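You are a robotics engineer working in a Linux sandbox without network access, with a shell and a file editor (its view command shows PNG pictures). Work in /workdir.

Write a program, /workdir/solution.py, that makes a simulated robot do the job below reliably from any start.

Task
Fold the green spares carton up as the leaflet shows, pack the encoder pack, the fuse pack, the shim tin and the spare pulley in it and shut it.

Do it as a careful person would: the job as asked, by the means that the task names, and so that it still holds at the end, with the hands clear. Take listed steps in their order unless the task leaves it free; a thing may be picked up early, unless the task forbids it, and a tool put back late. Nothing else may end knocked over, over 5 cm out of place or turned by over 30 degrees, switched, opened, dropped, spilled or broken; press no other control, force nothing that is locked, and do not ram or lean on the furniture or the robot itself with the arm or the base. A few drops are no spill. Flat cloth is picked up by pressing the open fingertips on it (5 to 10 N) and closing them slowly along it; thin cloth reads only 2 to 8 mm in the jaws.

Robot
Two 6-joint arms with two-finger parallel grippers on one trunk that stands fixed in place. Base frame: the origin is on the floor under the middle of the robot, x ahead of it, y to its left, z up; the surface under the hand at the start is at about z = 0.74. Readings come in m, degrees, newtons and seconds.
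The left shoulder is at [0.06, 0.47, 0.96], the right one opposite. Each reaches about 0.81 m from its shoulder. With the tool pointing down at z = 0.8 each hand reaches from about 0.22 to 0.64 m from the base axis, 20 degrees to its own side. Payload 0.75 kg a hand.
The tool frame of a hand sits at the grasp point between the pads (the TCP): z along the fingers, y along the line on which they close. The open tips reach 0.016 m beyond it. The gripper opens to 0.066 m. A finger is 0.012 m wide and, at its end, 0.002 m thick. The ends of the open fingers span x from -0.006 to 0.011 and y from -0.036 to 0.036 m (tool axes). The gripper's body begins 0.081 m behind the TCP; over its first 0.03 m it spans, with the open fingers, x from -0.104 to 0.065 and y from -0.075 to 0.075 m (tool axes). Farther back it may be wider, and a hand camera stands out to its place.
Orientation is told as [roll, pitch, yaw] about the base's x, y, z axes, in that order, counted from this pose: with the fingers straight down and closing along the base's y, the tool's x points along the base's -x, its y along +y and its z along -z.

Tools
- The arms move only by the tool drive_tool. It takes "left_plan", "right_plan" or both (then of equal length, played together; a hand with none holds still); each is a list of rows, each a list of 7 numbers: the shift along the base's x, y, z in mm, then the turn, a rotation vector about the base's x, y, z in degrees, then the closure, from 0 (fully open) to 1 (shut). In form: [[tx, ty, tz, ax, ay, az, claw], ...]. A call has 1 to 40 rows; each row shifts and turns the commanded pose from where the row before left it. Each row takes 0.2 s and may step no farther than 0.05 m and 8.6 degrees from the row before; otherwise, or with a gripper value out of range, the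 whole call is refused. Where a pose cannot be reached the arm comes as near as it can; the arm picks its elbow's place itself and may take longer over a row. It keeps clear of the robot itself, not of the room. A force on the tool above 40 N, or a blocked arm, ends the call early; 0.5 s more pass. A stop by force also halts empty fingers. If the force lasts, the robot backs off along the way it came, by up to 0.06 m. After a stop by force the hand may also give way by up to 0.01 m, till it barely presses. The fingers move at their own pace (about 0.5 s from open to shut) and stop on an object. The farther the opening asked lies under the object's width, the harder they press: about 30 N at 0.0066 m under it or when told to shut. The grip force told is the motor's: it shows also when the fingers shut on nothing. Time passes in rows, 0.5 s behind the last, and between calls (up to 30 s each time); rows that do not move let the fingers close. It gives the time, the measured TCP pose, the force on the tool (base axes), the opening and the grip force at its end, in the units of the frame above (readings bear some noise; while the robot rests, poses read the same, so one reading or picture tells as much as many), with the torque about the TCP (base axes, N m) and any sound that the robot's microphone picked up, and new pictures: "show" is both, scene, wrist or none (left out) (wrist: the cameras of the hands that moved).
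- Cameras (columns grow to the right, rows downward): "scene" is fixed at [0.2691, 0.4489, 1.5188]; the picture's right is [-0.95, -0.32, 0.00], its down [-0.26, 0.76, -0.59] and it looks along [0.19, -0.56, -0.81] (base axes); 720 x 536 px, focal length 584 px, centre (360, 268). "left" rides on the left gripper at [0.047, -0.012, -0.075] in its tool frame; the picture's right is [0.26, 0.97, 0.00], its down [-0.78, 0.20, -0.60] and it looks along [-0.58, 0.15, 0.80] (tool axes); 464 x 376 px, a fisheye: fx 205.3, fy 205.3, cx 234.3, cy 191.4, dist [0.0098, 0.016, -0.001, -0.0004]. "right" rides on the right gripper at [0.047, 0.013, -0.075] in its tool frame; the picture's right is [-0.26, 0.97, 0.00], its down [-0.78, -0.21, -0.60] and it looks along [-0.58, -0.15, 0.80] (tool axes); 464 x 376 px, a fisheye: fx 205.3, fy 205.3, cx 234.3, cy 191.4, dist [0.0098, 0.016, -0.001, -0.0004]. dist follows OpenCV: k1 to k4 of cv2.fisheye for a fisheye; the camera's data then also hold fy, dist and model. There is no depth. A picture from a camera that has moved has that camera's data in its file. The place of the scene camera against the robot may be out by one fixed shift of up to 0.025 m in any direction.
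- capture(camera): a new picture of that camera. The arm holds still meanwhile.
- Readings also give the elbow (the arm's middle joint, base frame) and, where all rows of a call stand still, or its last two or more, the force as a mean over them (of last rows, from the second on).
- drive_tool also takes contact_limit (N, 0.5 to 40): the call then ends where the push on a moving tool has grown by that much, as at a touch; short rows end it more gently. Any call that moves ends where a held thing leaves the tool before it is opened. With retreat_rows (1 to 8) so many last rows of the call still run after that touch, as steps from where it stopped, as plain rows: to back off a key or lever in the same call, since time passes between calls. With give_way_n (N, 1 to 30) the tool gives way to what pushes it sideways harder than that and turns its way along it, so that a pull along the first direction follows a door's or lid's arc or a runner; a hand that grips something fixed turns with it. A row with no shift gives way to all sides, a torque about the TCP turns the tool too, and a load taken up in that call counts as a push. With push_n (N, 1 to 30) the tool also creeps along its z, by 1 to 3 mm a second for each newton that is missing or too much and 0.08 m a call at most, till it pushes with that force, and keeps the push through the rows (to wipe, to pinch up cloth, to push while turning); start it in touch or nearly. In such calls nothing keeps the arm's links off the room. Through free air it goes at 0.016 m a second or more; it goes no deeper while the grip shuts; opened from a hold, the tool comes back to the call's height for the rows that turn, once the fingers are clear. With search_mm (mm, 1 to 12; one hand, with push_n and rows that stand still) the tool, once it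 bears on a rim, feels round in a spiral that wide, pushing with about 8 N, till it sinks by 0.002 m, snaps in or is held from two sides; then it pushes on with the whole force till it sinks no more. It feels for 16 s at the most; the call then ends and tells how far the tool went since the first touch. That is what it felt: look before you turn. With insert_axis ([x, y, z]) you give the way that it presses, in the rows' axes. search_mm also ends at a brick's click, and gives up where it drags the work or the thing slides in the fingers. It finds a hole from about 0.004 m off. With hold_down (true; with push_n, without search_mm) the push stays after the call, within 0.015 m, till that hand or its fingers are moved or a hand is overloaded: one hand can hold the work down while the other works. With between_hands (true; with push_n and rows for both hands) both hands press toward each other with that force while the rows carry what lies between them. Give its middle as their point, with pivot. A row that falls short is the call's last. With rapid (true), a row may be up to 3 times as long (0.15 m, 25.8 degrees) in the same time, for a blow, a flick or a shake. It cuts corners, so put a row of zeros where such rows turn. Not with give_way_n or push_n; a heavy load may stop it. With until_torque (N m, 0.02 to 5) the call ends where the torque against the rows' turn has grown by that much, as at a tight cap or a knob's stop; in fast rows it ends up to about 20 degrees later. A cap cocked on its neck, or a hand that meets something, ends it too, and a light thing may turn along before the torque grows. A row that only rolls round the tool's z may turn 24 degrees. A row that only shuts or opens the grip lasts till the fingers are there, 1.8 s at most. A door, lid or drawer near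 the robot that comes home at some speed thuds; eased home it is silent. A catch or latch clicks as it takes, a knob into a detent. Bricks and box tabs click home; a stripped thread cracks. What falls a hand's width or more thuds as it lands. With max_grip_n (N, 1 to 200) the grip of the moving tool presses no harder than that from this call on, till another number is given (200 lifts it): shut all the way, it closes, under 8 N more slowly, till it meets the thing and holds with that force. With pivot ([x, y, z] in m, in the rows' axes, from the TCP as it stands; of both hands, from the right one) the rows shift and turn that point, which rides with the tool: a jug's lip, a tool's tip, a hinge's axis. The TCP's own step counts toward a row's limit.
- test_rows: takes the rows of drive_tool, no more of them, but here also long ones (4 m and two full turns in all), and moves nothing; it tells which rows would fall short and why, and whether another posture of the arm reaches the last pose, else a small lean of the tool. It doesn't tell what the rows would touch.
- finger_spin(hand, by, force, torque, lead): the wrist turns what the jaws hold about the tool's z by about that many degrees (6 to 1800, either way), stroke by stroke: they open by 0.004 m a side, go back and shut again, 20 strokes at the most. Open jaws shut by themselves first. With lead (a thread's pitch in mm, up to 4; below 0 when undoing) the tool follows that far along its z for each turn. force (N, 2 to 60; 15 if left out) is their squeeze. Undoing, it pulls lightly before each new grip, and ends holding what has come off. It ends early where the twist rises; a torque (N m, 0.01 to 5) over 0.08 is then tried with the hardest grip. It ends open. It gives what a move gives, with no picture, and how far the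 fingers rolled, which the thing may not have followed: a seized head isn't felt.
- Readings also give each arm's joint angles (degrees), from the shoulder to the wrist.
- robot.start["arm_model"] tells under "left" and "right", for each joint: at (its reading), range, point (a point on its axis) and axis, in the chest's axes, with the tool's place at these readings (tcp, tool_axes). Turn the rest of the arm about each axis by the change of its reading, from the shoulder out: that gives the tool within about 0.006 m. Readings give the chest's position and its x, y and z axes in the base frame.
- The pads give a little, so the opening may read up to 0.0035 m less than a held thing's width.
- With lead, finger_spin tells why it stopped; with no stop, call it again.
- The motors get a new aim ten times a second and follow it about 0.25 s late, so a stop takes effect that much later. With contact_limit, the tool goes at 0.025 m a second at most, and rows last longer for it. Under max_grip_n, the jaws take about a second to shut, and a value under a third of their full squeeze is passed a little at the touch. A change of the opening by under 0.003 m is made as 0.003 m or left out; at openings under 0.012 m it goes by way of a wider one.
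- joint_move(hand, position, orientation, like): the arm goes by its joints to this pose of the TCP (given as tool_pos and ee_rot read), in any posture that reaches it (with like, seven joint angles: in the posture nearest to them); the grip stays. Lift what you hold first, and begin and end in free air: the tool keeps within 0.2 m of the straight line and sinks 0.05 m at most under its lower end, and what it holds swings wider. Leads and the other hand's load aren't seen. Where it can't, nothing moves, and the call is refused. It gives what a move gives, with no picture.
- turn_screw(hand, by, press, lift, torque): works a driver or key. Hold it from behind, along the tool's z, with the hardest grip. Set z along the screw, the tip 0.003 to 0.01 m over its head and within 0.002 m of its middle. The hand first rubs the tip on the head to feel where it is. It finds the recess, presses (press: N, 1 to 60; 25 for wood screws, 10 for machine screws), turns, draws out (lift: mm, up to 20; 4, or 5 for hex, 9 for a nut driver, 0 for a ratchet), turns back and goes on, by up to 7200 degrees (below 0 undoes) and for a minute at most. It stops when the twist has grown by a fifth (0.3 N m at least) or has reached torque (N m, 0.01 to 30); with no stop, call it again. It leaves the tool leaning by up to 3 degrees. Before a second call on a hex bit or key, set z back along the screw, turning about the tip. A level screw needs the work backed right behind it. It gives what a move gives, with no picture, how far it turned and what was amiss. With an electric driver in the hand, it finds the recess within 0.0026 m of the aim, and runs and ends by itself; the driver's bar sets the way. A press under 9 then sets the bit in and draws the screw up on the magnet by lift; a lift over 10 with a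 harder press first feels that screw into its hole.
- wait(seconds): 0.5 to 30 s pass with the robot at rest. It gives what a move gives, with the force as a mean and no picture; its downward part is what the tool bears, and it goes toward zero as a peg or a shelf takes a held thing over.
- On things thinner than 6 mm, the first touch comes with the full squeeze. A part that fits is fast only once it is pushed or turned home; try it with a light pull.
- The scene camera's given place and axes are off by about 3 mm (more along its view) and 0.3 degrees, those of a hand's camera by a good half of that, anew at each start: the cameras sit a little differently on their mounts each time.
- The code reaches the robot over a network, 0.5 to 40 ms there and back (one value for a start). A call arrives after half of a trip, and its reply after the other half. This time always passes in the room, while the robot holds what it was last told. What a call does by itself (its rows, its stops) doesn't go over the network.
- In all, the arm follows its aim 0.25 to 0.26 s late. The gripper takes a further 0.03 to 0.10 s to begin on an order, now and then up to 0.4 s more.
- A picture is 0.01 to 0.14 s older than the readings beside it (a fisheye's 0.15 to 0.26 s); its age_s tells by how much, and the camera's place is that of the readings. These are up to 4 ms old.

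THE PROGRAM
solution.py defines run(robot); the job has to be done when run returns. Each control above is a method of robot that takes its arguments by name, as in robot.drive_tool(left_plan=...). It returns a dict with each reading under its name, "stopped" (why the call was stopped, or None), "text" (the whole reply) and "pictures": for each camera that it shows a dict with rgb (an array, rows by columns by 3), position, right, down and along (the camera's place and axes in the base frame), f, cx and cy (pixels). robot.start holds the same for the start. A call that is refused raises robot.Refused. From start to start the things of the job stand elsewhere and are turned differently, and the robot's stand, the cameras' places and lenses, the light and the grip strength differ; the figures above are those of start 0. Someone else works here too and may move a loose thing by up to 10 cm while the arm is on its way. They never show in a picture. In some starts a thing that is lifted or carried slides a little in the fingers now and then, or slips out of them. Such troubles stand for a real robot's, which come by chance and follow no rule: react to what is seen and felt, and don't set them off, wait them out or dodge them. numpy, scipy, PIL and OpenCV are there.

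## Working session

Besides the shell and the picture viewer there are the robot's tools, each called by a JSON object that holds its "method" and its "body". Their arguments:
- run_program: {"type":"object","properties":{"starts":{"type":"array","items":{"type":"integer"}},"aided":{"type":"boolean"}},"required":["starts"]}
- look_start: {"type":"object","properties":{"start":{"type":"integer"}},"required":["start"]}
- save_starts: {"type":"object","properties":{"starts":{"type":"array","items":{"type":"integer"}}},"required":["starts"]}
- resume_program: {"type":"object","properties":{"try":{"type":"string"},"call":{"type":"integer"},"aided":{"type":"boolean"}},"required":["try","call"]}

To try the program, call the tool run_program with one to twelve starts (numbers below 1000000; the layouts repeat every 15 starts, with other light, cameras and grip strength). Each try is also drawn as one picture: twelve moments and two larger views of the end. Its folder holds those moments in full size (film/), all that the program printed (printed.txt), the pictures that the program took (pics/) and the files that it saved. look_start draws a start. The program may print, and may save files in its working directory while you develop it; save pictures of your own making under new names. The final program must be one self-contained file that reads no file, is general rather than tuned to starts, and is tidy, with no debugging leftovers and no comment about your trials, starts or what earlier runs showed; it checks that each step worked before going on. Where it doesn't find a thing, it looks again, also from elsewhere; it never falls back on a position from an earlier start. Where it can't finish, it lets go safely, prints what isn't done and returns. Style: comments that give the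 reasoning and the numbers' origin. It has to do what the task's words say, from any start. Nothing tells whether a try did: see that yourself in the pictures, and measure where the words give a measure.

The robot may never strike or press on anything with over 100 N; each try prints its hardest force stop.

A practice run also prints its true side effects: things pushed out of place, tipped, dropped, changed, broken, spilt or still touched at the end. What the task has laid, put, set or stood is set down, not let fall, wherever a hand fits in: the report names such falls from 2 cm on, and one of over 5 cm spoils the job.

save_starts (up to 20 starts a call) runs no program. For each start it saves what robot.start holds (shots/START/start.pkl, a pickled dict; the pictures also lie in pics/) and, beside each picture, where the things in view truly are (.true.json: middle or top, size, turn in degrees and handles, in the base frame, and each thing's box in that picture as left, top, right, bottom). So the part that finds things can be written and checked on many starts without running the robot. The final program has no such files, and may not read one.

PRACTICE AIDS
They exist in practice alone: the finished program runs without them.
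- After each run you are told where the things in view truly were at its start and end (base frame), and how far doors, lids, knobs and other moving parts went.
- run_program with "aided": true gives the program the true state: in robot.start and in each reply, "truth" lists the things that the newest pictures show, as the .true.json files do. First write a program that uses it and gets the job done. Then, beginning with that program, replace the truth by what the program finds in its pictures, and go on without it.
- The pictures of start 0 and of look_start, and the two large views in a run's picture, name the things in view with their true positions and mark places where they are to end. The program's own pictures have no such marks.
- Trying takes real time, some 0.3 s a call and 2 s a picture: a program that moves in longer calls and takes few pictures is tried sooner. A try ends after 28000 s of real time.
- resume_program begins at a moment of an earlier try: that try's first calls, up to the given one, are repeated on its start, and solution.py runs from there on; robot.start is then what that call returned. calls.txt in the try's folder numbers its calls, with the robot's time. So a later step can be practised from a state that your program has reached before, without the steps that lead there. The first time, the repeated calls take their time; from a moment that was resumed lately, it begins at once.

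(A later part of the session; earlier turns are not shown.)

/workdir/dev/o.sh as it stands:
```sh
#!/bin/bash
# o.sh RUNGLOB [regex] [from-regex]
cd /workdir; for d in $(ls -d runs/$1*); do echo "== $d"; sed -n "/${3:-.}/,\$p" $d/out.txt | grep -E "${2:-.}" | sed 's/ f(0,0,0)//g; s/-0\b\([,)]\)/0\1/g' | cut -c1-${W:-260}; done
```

```bash
cd /workdir; W=230 dev/o.sh 046_start6 '.' 'MARK front'
```

```text
== runs/046_start6
MARK front call 180 t 317.2
[321] roll_inner_wall:1407 R(-144,54,85) e(1.0,-2.4,-1.3) F(-3,8,0) w24/0 
   >> #31 roll_inner_wall:1407 r m0.85 fix(0.0,2.1,-4.0,-1.0,-3.9,3.1) true (389,63,0) est (-0.5,-2.1,0.6)  ls=86 rs=80 lfe=84 rfe=81 lbe=-43 rbe=-17 fw=52 wt=1 iw=1 llw=1
[322] roll_inner_wall:1408 R(-145,57,55) e(0.8,1.3,-1.1) F(1,-2,3) w24/0 
[324] roll_inner_wall:1409 R(-97,57,82) e(2.2,0.9,2.5) f(2,0,0) F(-6,9,1) w24/0 
[326] roll_inner_wall:1410 R(-96,59,83) e(6.1,2.4,2.5) f(3,0,0) F(5,-13,-2) w56/0 L(64,-24,4) e(-0.2,-2.3,0.2) f(2,5,-15) F(-1,-3,11) w66/0 
   >> #32 (0,-1,-1) true (389,63,0) est None  ls=86 rs=80 lfe=89 rfe=89 lbe=-43 rbe=-17 fw=87 wt=5 iw=4 llw=1
[326] roll_inner_wall:1410 R(-83,60,84) e(6.6,3.2,2.3) f(5,-1,-2) F(-8,8,1) w56/0 L(64,-24,4) e(-0.2,-2.3,0.2) f(1,5,-15) F(3,-1,11) w66/0 
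   >> #33 (-1,-2,-3) true (389,63,0) est None  ls=86 rs=80 lfe=89 rfe=91 lbe=-43 rbe=-17 fw=91 wt=8 iw=7 llw=1
[327] roll_inner_wall:1410 R(-71,60,77) e(2.9,2.8,-0.3) f(4,-2,-6) F(-8,9,5) w55/0 L(64,-24,4) e(-0.2,-2.3,0.2) f(1,5,-15) F(3,-3,10) w66/0 
   >> #34 (-1,-3,-3) true (389,63,0) est None  ls=86 rs=80 lfe=94 rfe=93 lbe=-43 rbe=-17 fw=91 wt=21 iw=13 llw=1
[328] roll_inner_wall:1410 R(-60,59,68) e(2.8,2.3,-2.5) f(3,-3,-8) F(-6,10,4) w56/0 L(64,-24,4) e(-0.2,-2.3,0.2) f(1,5,-15) F(-1,-4,12) w66/0 
   >> #35 (-1,-3,-2) true (389,63,0) est None  ls=86 rs=80 lfe=94 rfe=97 lbe=-43 rbe=-17 fw=91 wt=43 iw=13 llw=1
[329] roll_inner_wall:1410 R(-55,58,56) e(0.6,1.7,-3.0) f(1,-3,-8) F(-4,8,6) w56/0 L(64,-24,4) e(-0.3,-2.2,0.2) f(2,4,-15) F(-2,-3,12) w66/0 
   >> #36 (-2,-3,-1) true (389,63,0) est None  ls=86 rs=83 lfe=94 rfe=99 lbe=-43 rbe=-17 fw=91 wt=62 iw=13 llw=1
[330] roll_inner_wall:1410 R(-54,59,43) e(-0.6,1.9,-4.6) f(0,-3,-8) F(-4,7,6) w56/0 L(64,-24,4) e(-0.2,-2.2,0.2) f(2,4,-15) F(-2,-3,11) w66/0 
   >> #37 (-2,-2,2) true (389,63,0) est None  ls=88 rs=88 lfe=94 rfe=96 lbe=-43 rbe=-17 fw=90 wt=84 iw=13 llw=1
[330] roll_inner_wall:1410 R(-55,58,35) e(-1.9,1.0,-3.3) f(-2,-2,-7) F(4,-1,8) w56/1 L(64,-24,4) e(-0.2,-2.2,0.2) f(2,3,-15) F(1,0,10) w66/0 
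   >> #38 (-2,-2,3) true (389,63,0) est None  ls=90 rs=90 lfe=92 rfe=92 lbe=-43 rbe=-17 fw=89 wt=98 iw=13 llw=1
[331] roll_inner_wall:1410 R(-57,58,30) e(-1.7,1.1,-1.5) f(-3,-2,-6) F(4,1,7) w56/2 L(64,-24,4) e(-0.2,-2.4,0.1) f(2,2,-15) F(2,1,11) w66/0 
   >> #39 (-1,-3,3) true (389,63,0) est None  ls=90 rs=90 lfe=91 rfe=91 lbe=-43 rbe=-17 fw=89 wt=98 iw=22 llw=1
MARK hooked call 201 t 332.2
[333] roll_inner_wall:1412 R(-41,56,27) e(-0.4,-0.4,-0.5) f(3,0,-3) F(-11,9,5) w45/2 L(63,-24,4) e(-0.7,-2.1,0.2) f(-1,1,-15) F(5,2,10) w66/0 
   >> #40 (0,0,3) true (388,62,0) est None  ls=90 rs=90 lfe=90 rfe=90 lbe=-43 rbe=-17 fw=91 wt=96 iw=19 llw=1
[334] roll_inner_wall:1412 R(-43,56,24) e(1.5,-1.3,3.8) f(3,0,-3) F(-3,0,10) w39/3 L(64,-25,4) e(-0.1,-2.6,0.1) f(-1,0,-15) F(6,2,13) w66/0 
   >> #41 (0,0,1) true (389,63,0) est None  ls=90 rs=90 lfe=90 rfe=90 lbe=-43 rbe=-17 fw=91 wt=98 iw=26 llw=1
[335] roll_inner_wall:1412 R(-41,55,12) e(2.7,-1.7,-1.5) f(3,0,-5) F(-1,-3,6) w39/4 L(64,-25,4) e(0.4,-3.0,0.2) f(-2,0,-15) F(7,3,10) w66/0 
   >> #42 (0,0,2) true (390,63,1) est None  ls=90 rs=90 lfe=90 rfe=90 lbe=-43 rbe=-17 fw=90 wt=97 iw=39 llw=1
[337] roll_inner_wall:1412 R(-41,54,11) e(0.0,0.0,0.0) F(-5,5,0) w38/3 L(65,-26,4) e(0.0,0.0,0.0) F(3,1,2) w66/0 STOP stopped in row 1 (right hand): the held thing left the tool; the commanded  
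[338] roll_inner_wall:1412 R(-39,55,11) e(4.9,-0.6,2.2) f(3,0,-2) F(0,-3,-2) w37/3 L(60,-28,4) e(-4.1,-2.4,0.2) f(-2,0,-15) F(11,7,3) w66/0 
   >> #43 (0,0,0) true (393,63,1) est None  ls=90 rs=90 lfe=90 rfe=90 lbe=-43 rbe=-17 fw=90 wt=97 iw=42 llw=1
[339] roll_inner_wall:1412 R(-38,55,12) e(8.9,2.1,6.7) f(3,0,-2) F(-10,13,2) w38/3 L(60,-29,4) e(-4.2,-2.6,-0.0) f(1,3,-15) F(-3,-4,6) w66/0 
   >> #44 (0,0,-5) true (393,63,1) est None  ls=90 rs=90 lfe=90 rfe=90 lbe=-43 rbe=-17 fw=90 wt=97 iw=42 llw=1
[340] roll_inner_wall:1412 R(-36,55,12) e(11.6,2.1,6.7) f(3,0,-7) F(-7,10,4) w37/3 L(57,-23,5) e(-8.0,2.6,0.4) f(5,7,-15) F(-5,-4,2) w66/0 
   >> #45 (0,0,-9) true (397,63,1) est None  ls=90 rs=90 lfe=90 rfe=90 lbe=-43 rbe=-17 fw=90 wt=97 iw=41 llw=1
[341] roll_inner_wall:1415 R(-42,56,11) e(7.6,0.4,6.1) f(0,0,-9) F(6,-8,0) w16/21 
MARK rolled call 216 t 342.2
[344] let_go:1175 L(60,-18,24) e(2.2,4.2,9.0) F(8,6,-7) w66/0 
[346] let_go:1176 L(63,-29,101) e(4.9,3.0,10.9) F(8,5,-4) w66/0 
[349] press_tabs_home:1425 L(-52,-55,87) e(3.5,5.5,7.3) F(6,6,-3) w0/25 
   >> #46 press_tabs_home:1425 l m0.38 fix(-0.3,0.1,-0.5,0.0,-1.9,0.1) true (403,60,0) est (-14.5,0.9,0.6)  ls=90 rs=90 lfe=90 rfe=90 lbe=-43 rbe=-17 fw=90 wt=71~75 iw=109~105 llw=1
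FAIL the carton does not look as expected 896
END t=349 calls=220 pics=47 real=353 cpu=11 from 15:10:33
```

```bash
cd /workdir; ls runs/046_start6; sed -n 205,214p runs/046_start6/calls.txt | cut -c1-700; grep -h -o "STOP.*" runs/*/out.txt | sort | uniq -c | sort -rn | head; grep -rh -o "stopped in row[^\"]*" runs/*/out.txt runs/*/printed.txt runs/*/calls.txt | sed 's/row [0-9]*/row N/' | cut -c1-400 | sort | uniq -c | sort -rn | head -20
```

```text
calls.txt
film
film.png
log.pkl
mark_aside.pkl
mark_ear1.pkl
mark_ear2.pkl
mark_front.pkl
mark_hooked.pkl
mark_out.pkl
mark_rolled.pkl
mark_side1.pkl
mark_side2.pkl
out.txt
pics
printed.txt
solution.py
205 333.9 s capture
206 335.2 s drive_tool
207 335.3 s capture
208 336.7 s drive_tool
209 338.1 s drive_tool
210 338.1 s capture
211 338.8 s drive_tool
212 338.9 s capture
213 339.6 s drive_tool
214 339.6 s capture
      2 STOP stopped in row 1 (right hand): the held thing left the tool; the commanded  
      1 STOP stopped in row 4 (right hand): the force on the tool passed its limit at 42 
      1 STOP stopped in row 3 (right hand): the force on the tool passed its limit at 60 
      1 STOP stopped in row 3 (right hand): the force on the tool passed its limit at 56 
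      1 STOP stopped in row 3 (right hand): the force on the tool passed its limit at 53 
      1 STOP stopped in row 3 (right hand): the force on the tool passed its limit at 46 
      1 STOP stopped in row 2 (right hand): the held thing left the tool; the commanded  
      1 STOP stopped in row 1 (left hand): the arm was blocked (hand on something outsid 
      6 stopped in row N (left hand): the held thing left the tool; the commanded pose is now the measured one
      3 stopped in row N (right hand): the held thing left the tool; the commanded  
      2 stopped in row N (right hand): the force on the tool passed its limit at 40 N (the readings are from after the stop); the commanded pose is now the measured one
      2 stopped in row N (right hand): the force on the tool passed its limit at 40 N (the readings are from after the
      2 stopped in row N (left hand): the force on the tool passed its limit at 46 N (the readings are from after the 
      2 stopped in row N (left hand): the force on the tool passed its limit at 40 N (the readings are from after the 
      1 stopped in row N (right hand): the force on the tool passed its limit at 60 N (the readings are from after the stop); the commanded pose is now the measured one 842
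      1 stopped in row N (right hand): the force on the tool passed its limit at 60 
      1 stopped in row N (right hand): the force on the tool passed its limit at 56 N (the readings are from after the stop); the commanded pose is now the measured one 842
      1 stopped in row N (right hand): the force on the tool passed its limit at 56 
      1 stopped in row N (right hand): the force on the tool passed its limit at 53 N (the readings are from after the stop); the commanded pose is now the measured one 842
      1 stopped in row N (right hand): the force on the tool passed its limit at 53 
      1 stopped in row N (right hand): the force on the tool passed its limit at 46 N (the readings are from after the stop); the commanded pose is now the measured one 842
      1 stopped in row N (right hand): the force on the tool passed its limit at 46 
      1 stopped in row N (right hand): the force on the tool passed its limit at 45 N (the readings are from after the
      1 stopped in row N (right hand): the force on the tool passed its limit at 43 N (the readings are from after the stop); the commanded pose is now the measured one stops so far: 1, the hardest at 43 N stopped in row 12 (right hand): the force on the tool passed its limit at 43 N (the readings are from after the stop); the commanded pose is now the measured one
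      1 stopped in row N (right hand): the force on the tool passed its limit at 42 N (the readings are from after the stop); the commanded pose is now the measured one 842
      1 stopped in row N (right hand): the force on the tool passed its limit at 42 
      1 stopped in row N (left hand): the held thing left the tool; the commanded pose is now the 
      1 stopped in row N (left hand): the force on the tool passed its limit at 54 N (the readings are from after the stop); the commanded pose is now the measured one
```

```bash
cd /workdir; for f in $(grep -l STOP runs/*/out.txt); do echo $f; grep -A5 -B1 STOP $f | grep -v '>>' | cut -c1-200; done | head -70
```

```text
runs/044_start13/out.txt
[365] roll_inner_wall:1430 R(-38,74,45) e(-8.4,-1.8,3.8) f(-4,-2,3) F(-2,11,2) w42/3 L(29,-81,8) e(6.9,-12.0,0.2) f(-4,-3,-15) F(-4,-9,22) w51/0 
[366] roll_inner_wall:1430 R(-39,71,47) e(0.0,0.0,0.0) f(0,0,0) F(-1,0,2) w39/0 L(31,-82,8) e(0.0,0.0,0.0) f(0,0,0) F(13,10,2) w51/0 STOP stopped in row 3 (right hand): the force on the tool passed it
FAIL stopped in row 3 (right hand): the force on the tool passed its limit at 46 N (the readings are from after the stop); the commanded pose is now the measured one 842
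END t=366 calls=210 pics=30 real=406 cpu=9 from 14:48:55
runs/044_start6/out.txt
[329] roll_inner_wall:1430 R(-42,79,51) e(0.8,3.5,-2.4) f(5,-2,-3) F(-11,7,8) w56/4 L(22,-72,8) e(0.1,-3.8,0.4) f(-4,0,-15) F(-8,-13,23) w50/0 
[330] roll_inner_wall:1430 R(-36,80,46) e(0.0,0.0,0.0) f(0,0,0) F(-2,2,3) w50/3 L(22,-72,9) e(0.0,0.0,0.0) f(0,0,0) F(-7,-7,3) w52/0 STOP stopped in row 1 (right hand): the held thing left the tool; t
[332] roll_inner_wall:1430 R(-29,75,56) e(6.8,-0.2,5.4) f(2,-2,-2) F(-2,3,-5) w51/3 L(24,-75,9) e(2.7,-2.5,-0.3) f(-4,-1,-15) F(6,1,9) w51/0 
[333] roll_inner_wall:1430 R(-30,75,52) e(1.0,-0.9,5.9) f(0,-2,-5) F(-5,8,6) w46/4 L(25,-75,9) e(2.8,-2.9,-0.5) f(-4,-1,-15) F(12,5,12) w51/0 
[335] roll_inner_wall:1430 R(-30,74,45) e(0.0,0.0,0.0) f(0,0,0) F(1,0,2) w42/1 L(24,-77,9) e(0.0,0.0,0.0) f(0,0,0) F(-8,-7,1) w52/0 STOP stopped in row 2 (right hand): the held thing left the tool; th
[336] roll_inner_wall:1430 R(-30,75,43) e(0.2,-0.8,2.1) f(1,-2,-9) F(-2,1,2) w42/2 L(24,-77,9) e(-0.2,-0.2,-0.4) f(-5,-1,-15) F(1,-2,9) w52/0 
[337] roll_inner_wall:1430 R(-30,76,32) e(-8.0,0.3,-4.8) f(0,-2,-12) F(-7,7,7) w40/1 L(24,-77,9) e(-0.2,-0.2,-0.5) f(-5,-1,-15) F(-1,-4,11) w52/0 
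[338] roll_inner_wall:1430 R(-25,77,29) e(-3.2,1.5,-4.2) f(1,-2,-13) F(-6,7,7) w37/0 L(24,-77,9) e(-0.3,-0.2,-0.4) f(-6,-1,-15) F(-3,-7,11) w52/0 
[339] roll_inner_wall:1430 R(-25,78,28) e(-0.7,2.4,-0.3) f(1,-2,-11) F(-5,9,6) w36/0 L(24,-77,9) e(-0.4,-0.2,-0.5) f(-6,-0,-15) F(7,0,11) w51/0 
[340] roll_inner_wall:1433 R(-23,84,32) e(4.7,1.1,4.1) f(2,0,-7) F(-2,2,3) w51/0 L(23,-76,9) e(-1.0,0.1,-0.3) f(-7,-1,-15) F(2,-3,10) w52/0 
--
[349] roll_inner_wall:1434 R(-62,63,14) e(-17.5,5.0,-0.3) f(3,0,-3) F(-13,15,14) w41/11 L(34,-91,9) e(10.0,-14.9,-0.4) f(-9,9,-15) F(13,-15,12) w54/8 
[350] roll_inner_wall:1434 R(-63,62,13) e(0.0,0.0,0.0) f(0,0,0) F(-1,4,2) w38/2 L(36,-92,9) e(0.0,0.0,0.0) f(0,0,0) F(11,8,2) w52/2 STOP stopped in row 1 (left hand): the arm was blocked (hand on some
FAIL stopped in row 1 (left hand): the arm was blocked (hand on something outside); the commanded pose is now the measured one 842
END t=350 calls=202 pics=26 real=410 cpu=9 from 14:48:55
runs/045_start12/out.txt
[350] roll_inner_wall:1438 R(-132,103,24) e(0.0,0.0,0.0) f(0,0,0) F(-1,2,4) w65/0 STOP stopped in row 4 (right hand): the force on the tool passed its limit at 42 
FAIL stopped in row 4 (right hand): the force on the tool passed its limit at 42 N (the readings are from after the stop); the commanded pose is now the measured one 842
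END t=350 calls=202 pics=31 real=354 cpu=9 from 15:02:11
runs/045_start13/out.txt
[355] roll_inner_wall:1438 R(-136,106,23) e(0.0,0.0,0.0) f(0,0,0) F(-1,2,6) w66/0 STOP stopped in row 3 (right hand): the force on the tool passed its limit at 53 
FAIL stopped in row 3 (right hand): the force on the tool passed its limit at 53 N (the readings are from after the stop); the commanded pose is now the measured one 842
END t=355 calls=200 pics=28 real=354 cpu=9 from 15:02:11
runs/045_start4/out.txt
[370] roll_inner_wall:1438 R(-134,103,25) e(0.0,0.0,0.0) f(0,0,0) F(0,0,4) w65/0 STOP stopped in row 3 (right hand): the force on the tool passed its limit at 60 
FAIL stopped in row 3 (right hand): the force on the tool passed its limit at 60 N (the readings are from after the stop); the commanded pose is now the measured one 842
END t=370 calls=216 pics=30 real=374 cpu=9 from 15:02:11
runs/045_start6/out.txt
[329] roll_inner_wall:1438 R(-132,106,24) e(0.0,0.0,0.0) f(0,0,0) F(1,2,6) w65/0 STOP stopped in row 3 (right hand): the force on the tool passed its limit at 56 
FAIL stopped in row 3 (right hand): the force on the tool passed its limit at 56 N (the readings are from after the stop); the commanded pose is now the measured one 842
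END t=329 calls=185 pics=26 real=341 cpu=8 from 15:02:11
runs/046_start6/out.txt
[337] roll_inner_wall:1412 R(-41,54,11) e(0.0,0.0,0.0) f(0,0,0) F(-5,5,0) w38/3 L(65,-26,4) e(0.0,0.0,0.0) f(0,0,0) F(3,1,2) w66/0 STOP stopped in row 1 (right hand): the held thing left the tool; the
[338] roll_inner_wall:1412 R(-39,55,11) e(4.9,-0.6,2.2) f(3,0,-2) F(-0,-3,-2) w37/3 L(60,-28,4) e(-4.1,-2.4,0.2) f(-2,-0,-15) F(11,7,3) w66/0 
[339] roll_inner_wall:1412 R(-38,55,12) e(8.9,2.1,6.7) f(3,0,-2) F(-10,13,2) w38/3 L(60,-29,4) e(-4.2,-2.6,-0.0) f(1,3,-15) F(-3,-4,6) w66/0 
[340] roll_inner_wall:1412 R(-36,55,12) e(11.6,2.1,6.7) f(3,0,-7) F(-7,10,4) w37/3 L(57,-23,5) e(-8.0,2.6,0.4) f(5,7,-15) F(-5,-4,2) w66/0 
```

```bash
cd /workdir; W=200 dev/o.sh 046_start13 '.' 'MARK out' | head -42; W=200 dev/o.sh 046_start6 '.' 'MARK out' | sed -n '12,62p'
```

```text
== runs/046_start13
MARK out call 62 t 103.3
[107] work_from:1185 R(0,150,129) e(-0.4,-0.1,-1.4) F(8,-6,-3) w66/0 L(-1,-150,129) e(-1.0,-0.2,-0.7) F(9,5,-2) w66/0 
[110] hold:1163 L(1,-104,36) e(0.7,0.1,1.1) F(-6,-4,2) w66/0 
   >> #9 hold:1163 l m0.90 fix(-2.5,-3.0,-2.7,1.4,-0.5,-1.5) true (386,1,0) est (1.2,-3.1,0.1)  
[112] press_down:1144 L(-1,-104,11) e(-0.6,-0.2,-0.8) F(2,2,2) w66/0 
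[113] press_down:1145 L(0,-104,5) e(-0.1,0.2,2.4) f(0,0,-6) F(-9,-8,17) w66/0 
[114] press_down:1148 L(-1,-104,6) e(-0.4,-0.5,0.2) f(0,0,-14) F(4,4,5) w66/0 
[116] prise_up:1264 R(1,146,22) e(1.0,0.1,-0.5) F(-5,3,3) w66/0 
   >> #10 prise_up:1264 r m0.85 fix(-3.2,-4.9,1.0,1.5,2.7,-0.2) true (388,0,0) est (-0.4,-9.6,-0.7)  
[118] prise_up:1266 R(0,145,23) e(0.1,-1.1,0.9) F(-6,7,2) w66/0 
   >> #11 prise_up:1266 r m0.90 fix(-2.5,-14.1,1.4,-1.6,1.9,-2.5) true (387,0,0) est (0.5,-8.7,-0.5)  
[119] prise_up:1268 R(-1,139,7) e(-1.1,-0.5,-0.2) F(-6,6,3) w66/0 
[120] prise_up:1269 R(1,138,4) e(0.7,-1.6,5.4) f(0,0,-1) F(-6,7,11) w66/0 
[121] prise_up:1281 R(2,133,4) e(2.0,-2.4,4.1) f(1,-7,-2) F(-6,14,9) w66/0 
[125] prise_up:1282 R(-10,95,107) e(-10.0,-13.6,-1.0) f(1,-7,-2) F(1,-1,-6) w66/0 
[133] prise_up:1284 R(-1,147,52) e(-0.8,-0.9,-0.7) F(8,-8,-4) w66/0 
[135] prise_up:1286 R(0,145,11) e(0.4,-1.2,-0.6) F(-3,2,4) w66/0 
[140] prise_up:1287 R(-1,67,145) e(-1.1,-1.0,-0.2) f(0,-1,1) F(0,-2,-5) w66/0 
[148] prise_up:1289 R(-2,122,4) e(-2.0,-0.9,1.8) F(-7,7,11) w66/0 
[150] let_go:1175 L(-1,-115,13) e(-0.3,-0.3,-1.1) F(5,4,-6) w66/0 
[151] let_go:1176 L(0,-125,50) e(0.1,-0.5,-0.3) F(7,4,-6) w66/0 
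[153] hold:1167 L(0,-15,36) e(0.3,0.1,1.1) F(-6,-6,3) w66/0 
[154] press_down:1144 L(0,-15,13) e(0.2,0.0,1.2) F(-5,-7,3) w66/0 
[155] press_down:1145 L(0,-15,6) e(0.2,-0.3,3.2) f(0,0,-6) F(-5,-9,16) w66/0 
[156] press_down:1148 L(0,-16,6) e(-0.3,-0.4,0.0) f(0,0,-14) F(5,5,6) w66/0 
[158] fold_side:1310 R(-7,73,32) e(-6.6,-7.7,-0.2) f(0,-4,-1) F(-5,4,3) w66/0 
   >> #12 fold_side:1312 r m0.62 fix(-4.0,-8.0,4.8,0.7,3.8,-1.0) true (391,4,1) est (0.7,-15.1,-0.3)  ls=0~14 rs=-0~79 llw=1
[160] fold_side:1313 R(-6,66,27) e(-6.4,-6.6,-1.5) f(0,-3,-2) F(-5,5,3) w66/0 L(-4,-18,6) e(-0.6,-0.6,0.1) f(0,2,-14) F(1,-1,9) w66/0 
[160] fold_side:1313 R(-4,65,22) e(-3.8,-2.3,-2.0) f(-1,0,-1) F(-4,6,4) w66/0 L(-5,-18,6) e(-0.9,-0.8,0.1) f(1,0,-14) F(5,4,6) w66/0 
[161] fold_side:1313 R(-5,63,16) e(-4.2,-1.0,-4.1) f(-1,0,-2) F(-5,4,4) w66/0 L(-5,-19,6) e(-1.0,-0.9,0.1) f(1,1,-14) F(2,4,6) w66/0 
[162] fold_side:1313 R(-4,63,14) e(-3.4,0.8,-3.5) f(-2,2,0) F(-5,5,4) w66/0 L(-5,-19,6) e(-1.0,-1.0,-0.0) f(2,0,-14) F(-2,2,6) w66/0 
[162] fold_side:1313 R(-3,62,14) e(-2.1,-0.2,-2.9) f(-1,2,1) F(-4,3,3) w66/0 L(-5,-19,6) e(-1.0,-1.2,-0.0) f(2,1,-14) F(-2,1,8) w66/0 
   >> #13 dwell true (391,5,1) est None  llw=1
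[176] fold_side:1315 R(-1,119,28) e(-0.5,-0.9,-1.5) F(6,-5,-6) w66/0 
[178] fold_side:1316 R(0,140,69) e(0.3,-0.4,-1.2) F(7,-4,-6) w66/0 
   >> #14 fold_side:1319 r m0.85 fix(-3.4,-9.2,3.3,1.3,3.7,-0.8) true (391,5,1) est (1.4,-13.1,-0.7)  ls=0~11 rs=0~10 rfe=0~6 rbe=0~-6 llw=1
FAIL the right side has not stayed up 1321
END t=178 calls=100 pics=15 real=158 cpu=6 from 15:10:33
   >> #9 prise_up:1266 r m0.91 fix(3.6,5.4,-1.0,-1.6,-3.7,3.1) true (388,39,2) est (6.0,1.9,0.7)  
[92] prise_up:1268 R(0,140,5) e(-0.3,0.6,-1.6) F(1,-1,3) w66/0 
[93] prise_up:1269 R(-1,140,2) e(-0.7,1.0,3.5) f(0,0,-1) F(-3,5,14) w66/0 
[94] prise_up:1281 R(1,133,3) e(0.7,-2.3,2.8) f(1,-7,-2) F(-9,15,7) w66/1 
[98] prise_up:1282 R(1,107,109) e(0.8,-1.9,0.7) f(1,-7,-2) F(-5,11,-1) w66/0 
[106] prise_up:1284 R(1,146,52) e(1.3,-2.4,-0.2) F(9,-9,-4) w66/0 
[108] prise_up:1286 R(1,147,11) e(1.1,0.8,-1.4) F(-6,3,3) w66/0 
[112] prise_up:1287 R(1,69,142) e(0.5,1.6,-2.2) f(0,-1,1) F(0,1,-6) w66/1 
[121] prise_up:1289 R(-1,123,3) e(-1.4,-0.4,1.3) F(-6,6,12) w65/0 
[123] let_go:1175 L(-7,-107,15) e(0.5,-0.8,-0.5) F(5,4,-7) w66/0 
[124] let_go:1176 L(-7,-118,49) e(0.5,-1.5,-1.3) F(6,5,-6) w66/0 
[126] hold:1167 L(1,-16,37) e(1.0,-1.2,2.5) F(-5,-6,3) w66/0 
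[127] press_down:1144 L(0,-16,14) e(0.3,-0.7,1.9) F(-5,-5,4) w66/0 
[128] press_down:1145 L(2,-14,6) e(1.8,0.5,2.9) f(0,0,-6) F(-5,-8,16) w66/0 
[129] press_down:1148 L(1,-15,6) e(-0.3,-0.7,0.1) f(0,0,-14) F(-1,1,8) w66/0 
[132] fold_side:1310 R(-2,79,32) e(-2.1,-1.1,-0.3) f(0,-4,-1) F(-6,10,4) w66/1 
   >> #10 fold_side:1312 r m0.89 fix(-1.1,1.3,-7.5,-3.1,-3.2,3.2) true (388,46,2) est (9.9,0.8,1.2)  ls=15 rs=108 fw=1 llw=2
[132] fold_side:1313 R(-3,74,26) e(-3.4,1.2,-2.3) f(0,-3,-2) F(-7,9,4) w66/1 L(-3,-11,6) e(-0.2,-2.1,-0.1) f(0,2,-14) F(1,-2,9) w66/0 
[133] fold_side:1313 R(-1,70,23) e(-1.4,2.8,-0.5) f(2,-5,-4) F(-11,17,13) w66/1 L(-1,-11,6) e(1.0,-2.6,0.1) f(-1,3,-14) F(2,-3,10) w66/0 
[134] fold_side:1313 R(3,64,21) e(1.6,-0.0,0.9) f(4,-9,-9) F(-9,16,16) w66/0 L(-2,-11,6) e(0.6,-2.0,0.3) f(-2,4,-14) F(5,-3,8) w66/0 
[135] fold_side:1313 R(4,61,20) e(3.3,-1.0,3.3) f(3,-8,-10) F(-9,15,18) w65/0 L(-3,-10,6) e(-0.6,-1.2,0.3) f(-2,4,-14) F(4,-2,7) w66/0 
[136] fold_side:1313 R(4,61,21) e(4.4,-1.7,3.7) f(2,-7,-10) F(8,-2,4) w65/0 L(-4,-9,6) e(-1.7,-0.2,0.2) f(-2,3,-14) F(5,1,7) w66/0 
   >> #11 dwell true (391,54,5) est None  ls=15 rs=146 rfe=-30 rbe=-30 llw=2
[150] fold_side:1315 R(-1,120,28) e(-1.3,-0.3,-2.2) F(7,-5,-5) w66/0 
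[151] fold_side:1316 R(0,138,69) e(0.1,-1.7,-1.2) F(7,-5,-5) w66/0 
   >> #12 fold_side:1319 r m0.86 fix(-0.5,0.4,-7.9,-3.1,-2.9,2.7) true (391,54,5) est (7.4,0.9,0.7)  ls=15 rs=86 rfe=-17 rbe=-17 llw=2
MARK side1 call 86 t 152.7
[154] let_go:1175 L(-5,-1,13) e(0.3,-0.3,-2.5) F(5,6,-6) w66/0 
[156] let_go:1176 L(-4,-13,89) e(1.3,-1.8,-0.9) F(6,8,-4) w66/0 
[159] work_from:1185 L(1,151,131) e(1.3,0.9,1.3) F(6,-5,-3) w66/0 R(1,-148,129) e(1.3,1.9,-0.9) F(1,1,-5) w66/0 
[163] hold:1163 R(0,-15,35) e(-0.1,-0.4,-0.3) F(-7,-8,4) w66/0 
   >> #13 hold:1163 r m0.85 fix(0.2,2.2,-6.3,-1.7,-3.7,2.7) true (391,54,5) est (5.1,0.1,1.3)  ls=15 rs=86 rfe=-17 rbe=-17 llw=1
[164] press_down:1144 R(0,-15,13) e(0.3,-0.2,1.2) F(2,1,4) w66/0 
[165] press_down:1145 R(0,-15,6) e(0.4,0.3,3.2) f(0,0,-6) F(-8,-10,16) w66/1 
[167] press_down:1148 R(0,-15,6) e(-0.5,-0.6,-0.1) f(0,0,-14) F(2,4,8) w65/0 
[168] fold_side:1302 L(1,149,21) e(0.5,3.0,-0.6) F(-5,3,3) w66/0 
   >> #14 fold_side:1302 l m0.81 fix(-0.3,0.7,-2.6,1.1,-0.8,-0.0) true (392,56,5) est (3.6,-3.7,0.1)  ls=15 rs=86 rfe=-17 rbe=-17 llw=1
[170] fold_side:1303 L(-1,143,7) e(-1.3,1.0,-0.4) F(-4,3,3) w66/0 
[171] fold_side:1304 L(0,126,4) e(0.3,0.9,1.0) F(-6,5,3) w66/0 
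[174] fold_side:1310 L(0,79,33) e(0.4,-1.0,0.8) f(0,-4,-1) F(-4,7,4) w66/0 
   >> #15 fold_side:1312 l m0.94 fix(-0.8,0.4,-2.0,1.2,-1.3,-0.1) true (393,53,4) est (4.3,-1.1,-0.2)  ls=114 rs=86 rfe=-17 rbe=-17 llw=1
[175] fold_side:1313 L(-3,70,29) e(-3.3,-2.6,0.1) f(0,-3,-2) F(-6,7,5) w66/0 R(0,-14,6) e(0.2,-1.5,0.1) f(0,2,-14) F(-3,-4,7) w65/0 
[175] fold_side:1313 L(-3,67,26) e(-2.7,-0.9,1.6) f(0,-3,-4) F(-7,10,13) w66/0 R(0,-14,6) e(0.3,-1.8,0.1) f(0,1,-14) F(-2,-5,7) w66/0 
[176] fold_side:1313 L(-2,64,23) e(-2.4,-0.2,2.3) f(2,-5,-8) F(-9,13,16) w66/0 R(0,-14,6) e(0.3,-1.8,0.1) f(-1,3,-14) F(5,1,8) w65/0 
[177] fold_side:1313 L(-2,62,19) e(-2.2,-0.4,2.5) f(5,-8,-13) F(-11,15,21) w65/0 R(0,-14,6) e(0.1,-1.8,0.1) f(-2,4,-14) F(3,-3,7) w65/0 
[178] fold_side:1313 L(-2,60,16) e(-1.9,-2.3,-1.1) f(7,-11,-16) F(-9,10,13) w65/0 R(-4,-10,7) e(-4.1,2.0,0.6) f(-3,6,-14) F(4,-3,9) w65/0 
   >> #16 dwell true (394,52,4) est None  ls=160 rs=86 lfe=-76 rfe=-17 lbe=-76 rbe=-17 llw=1
[193] fold_side:1315 L(-1,120,31) e(-1.1,-0.3,0.7) F(6,-5,-6) w66/0 
[194] fold_side:1316 L(-3,141,69) e(-2.9,1.3,-0.8) F(6,-2,-6) w66/0 
   >> #17 fold_side:1319 l m0.91 fix(-0.0,0.8,-2.9,0.7,-1.2,0.1) true (394,52,3) est (1.6,-2.2,0.3)  ls=95 rs=86 lfe=-43 rfe=-17 lbe=-43 rbe=-17 llw=1
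MARK side2 call 111 t 195.5
```

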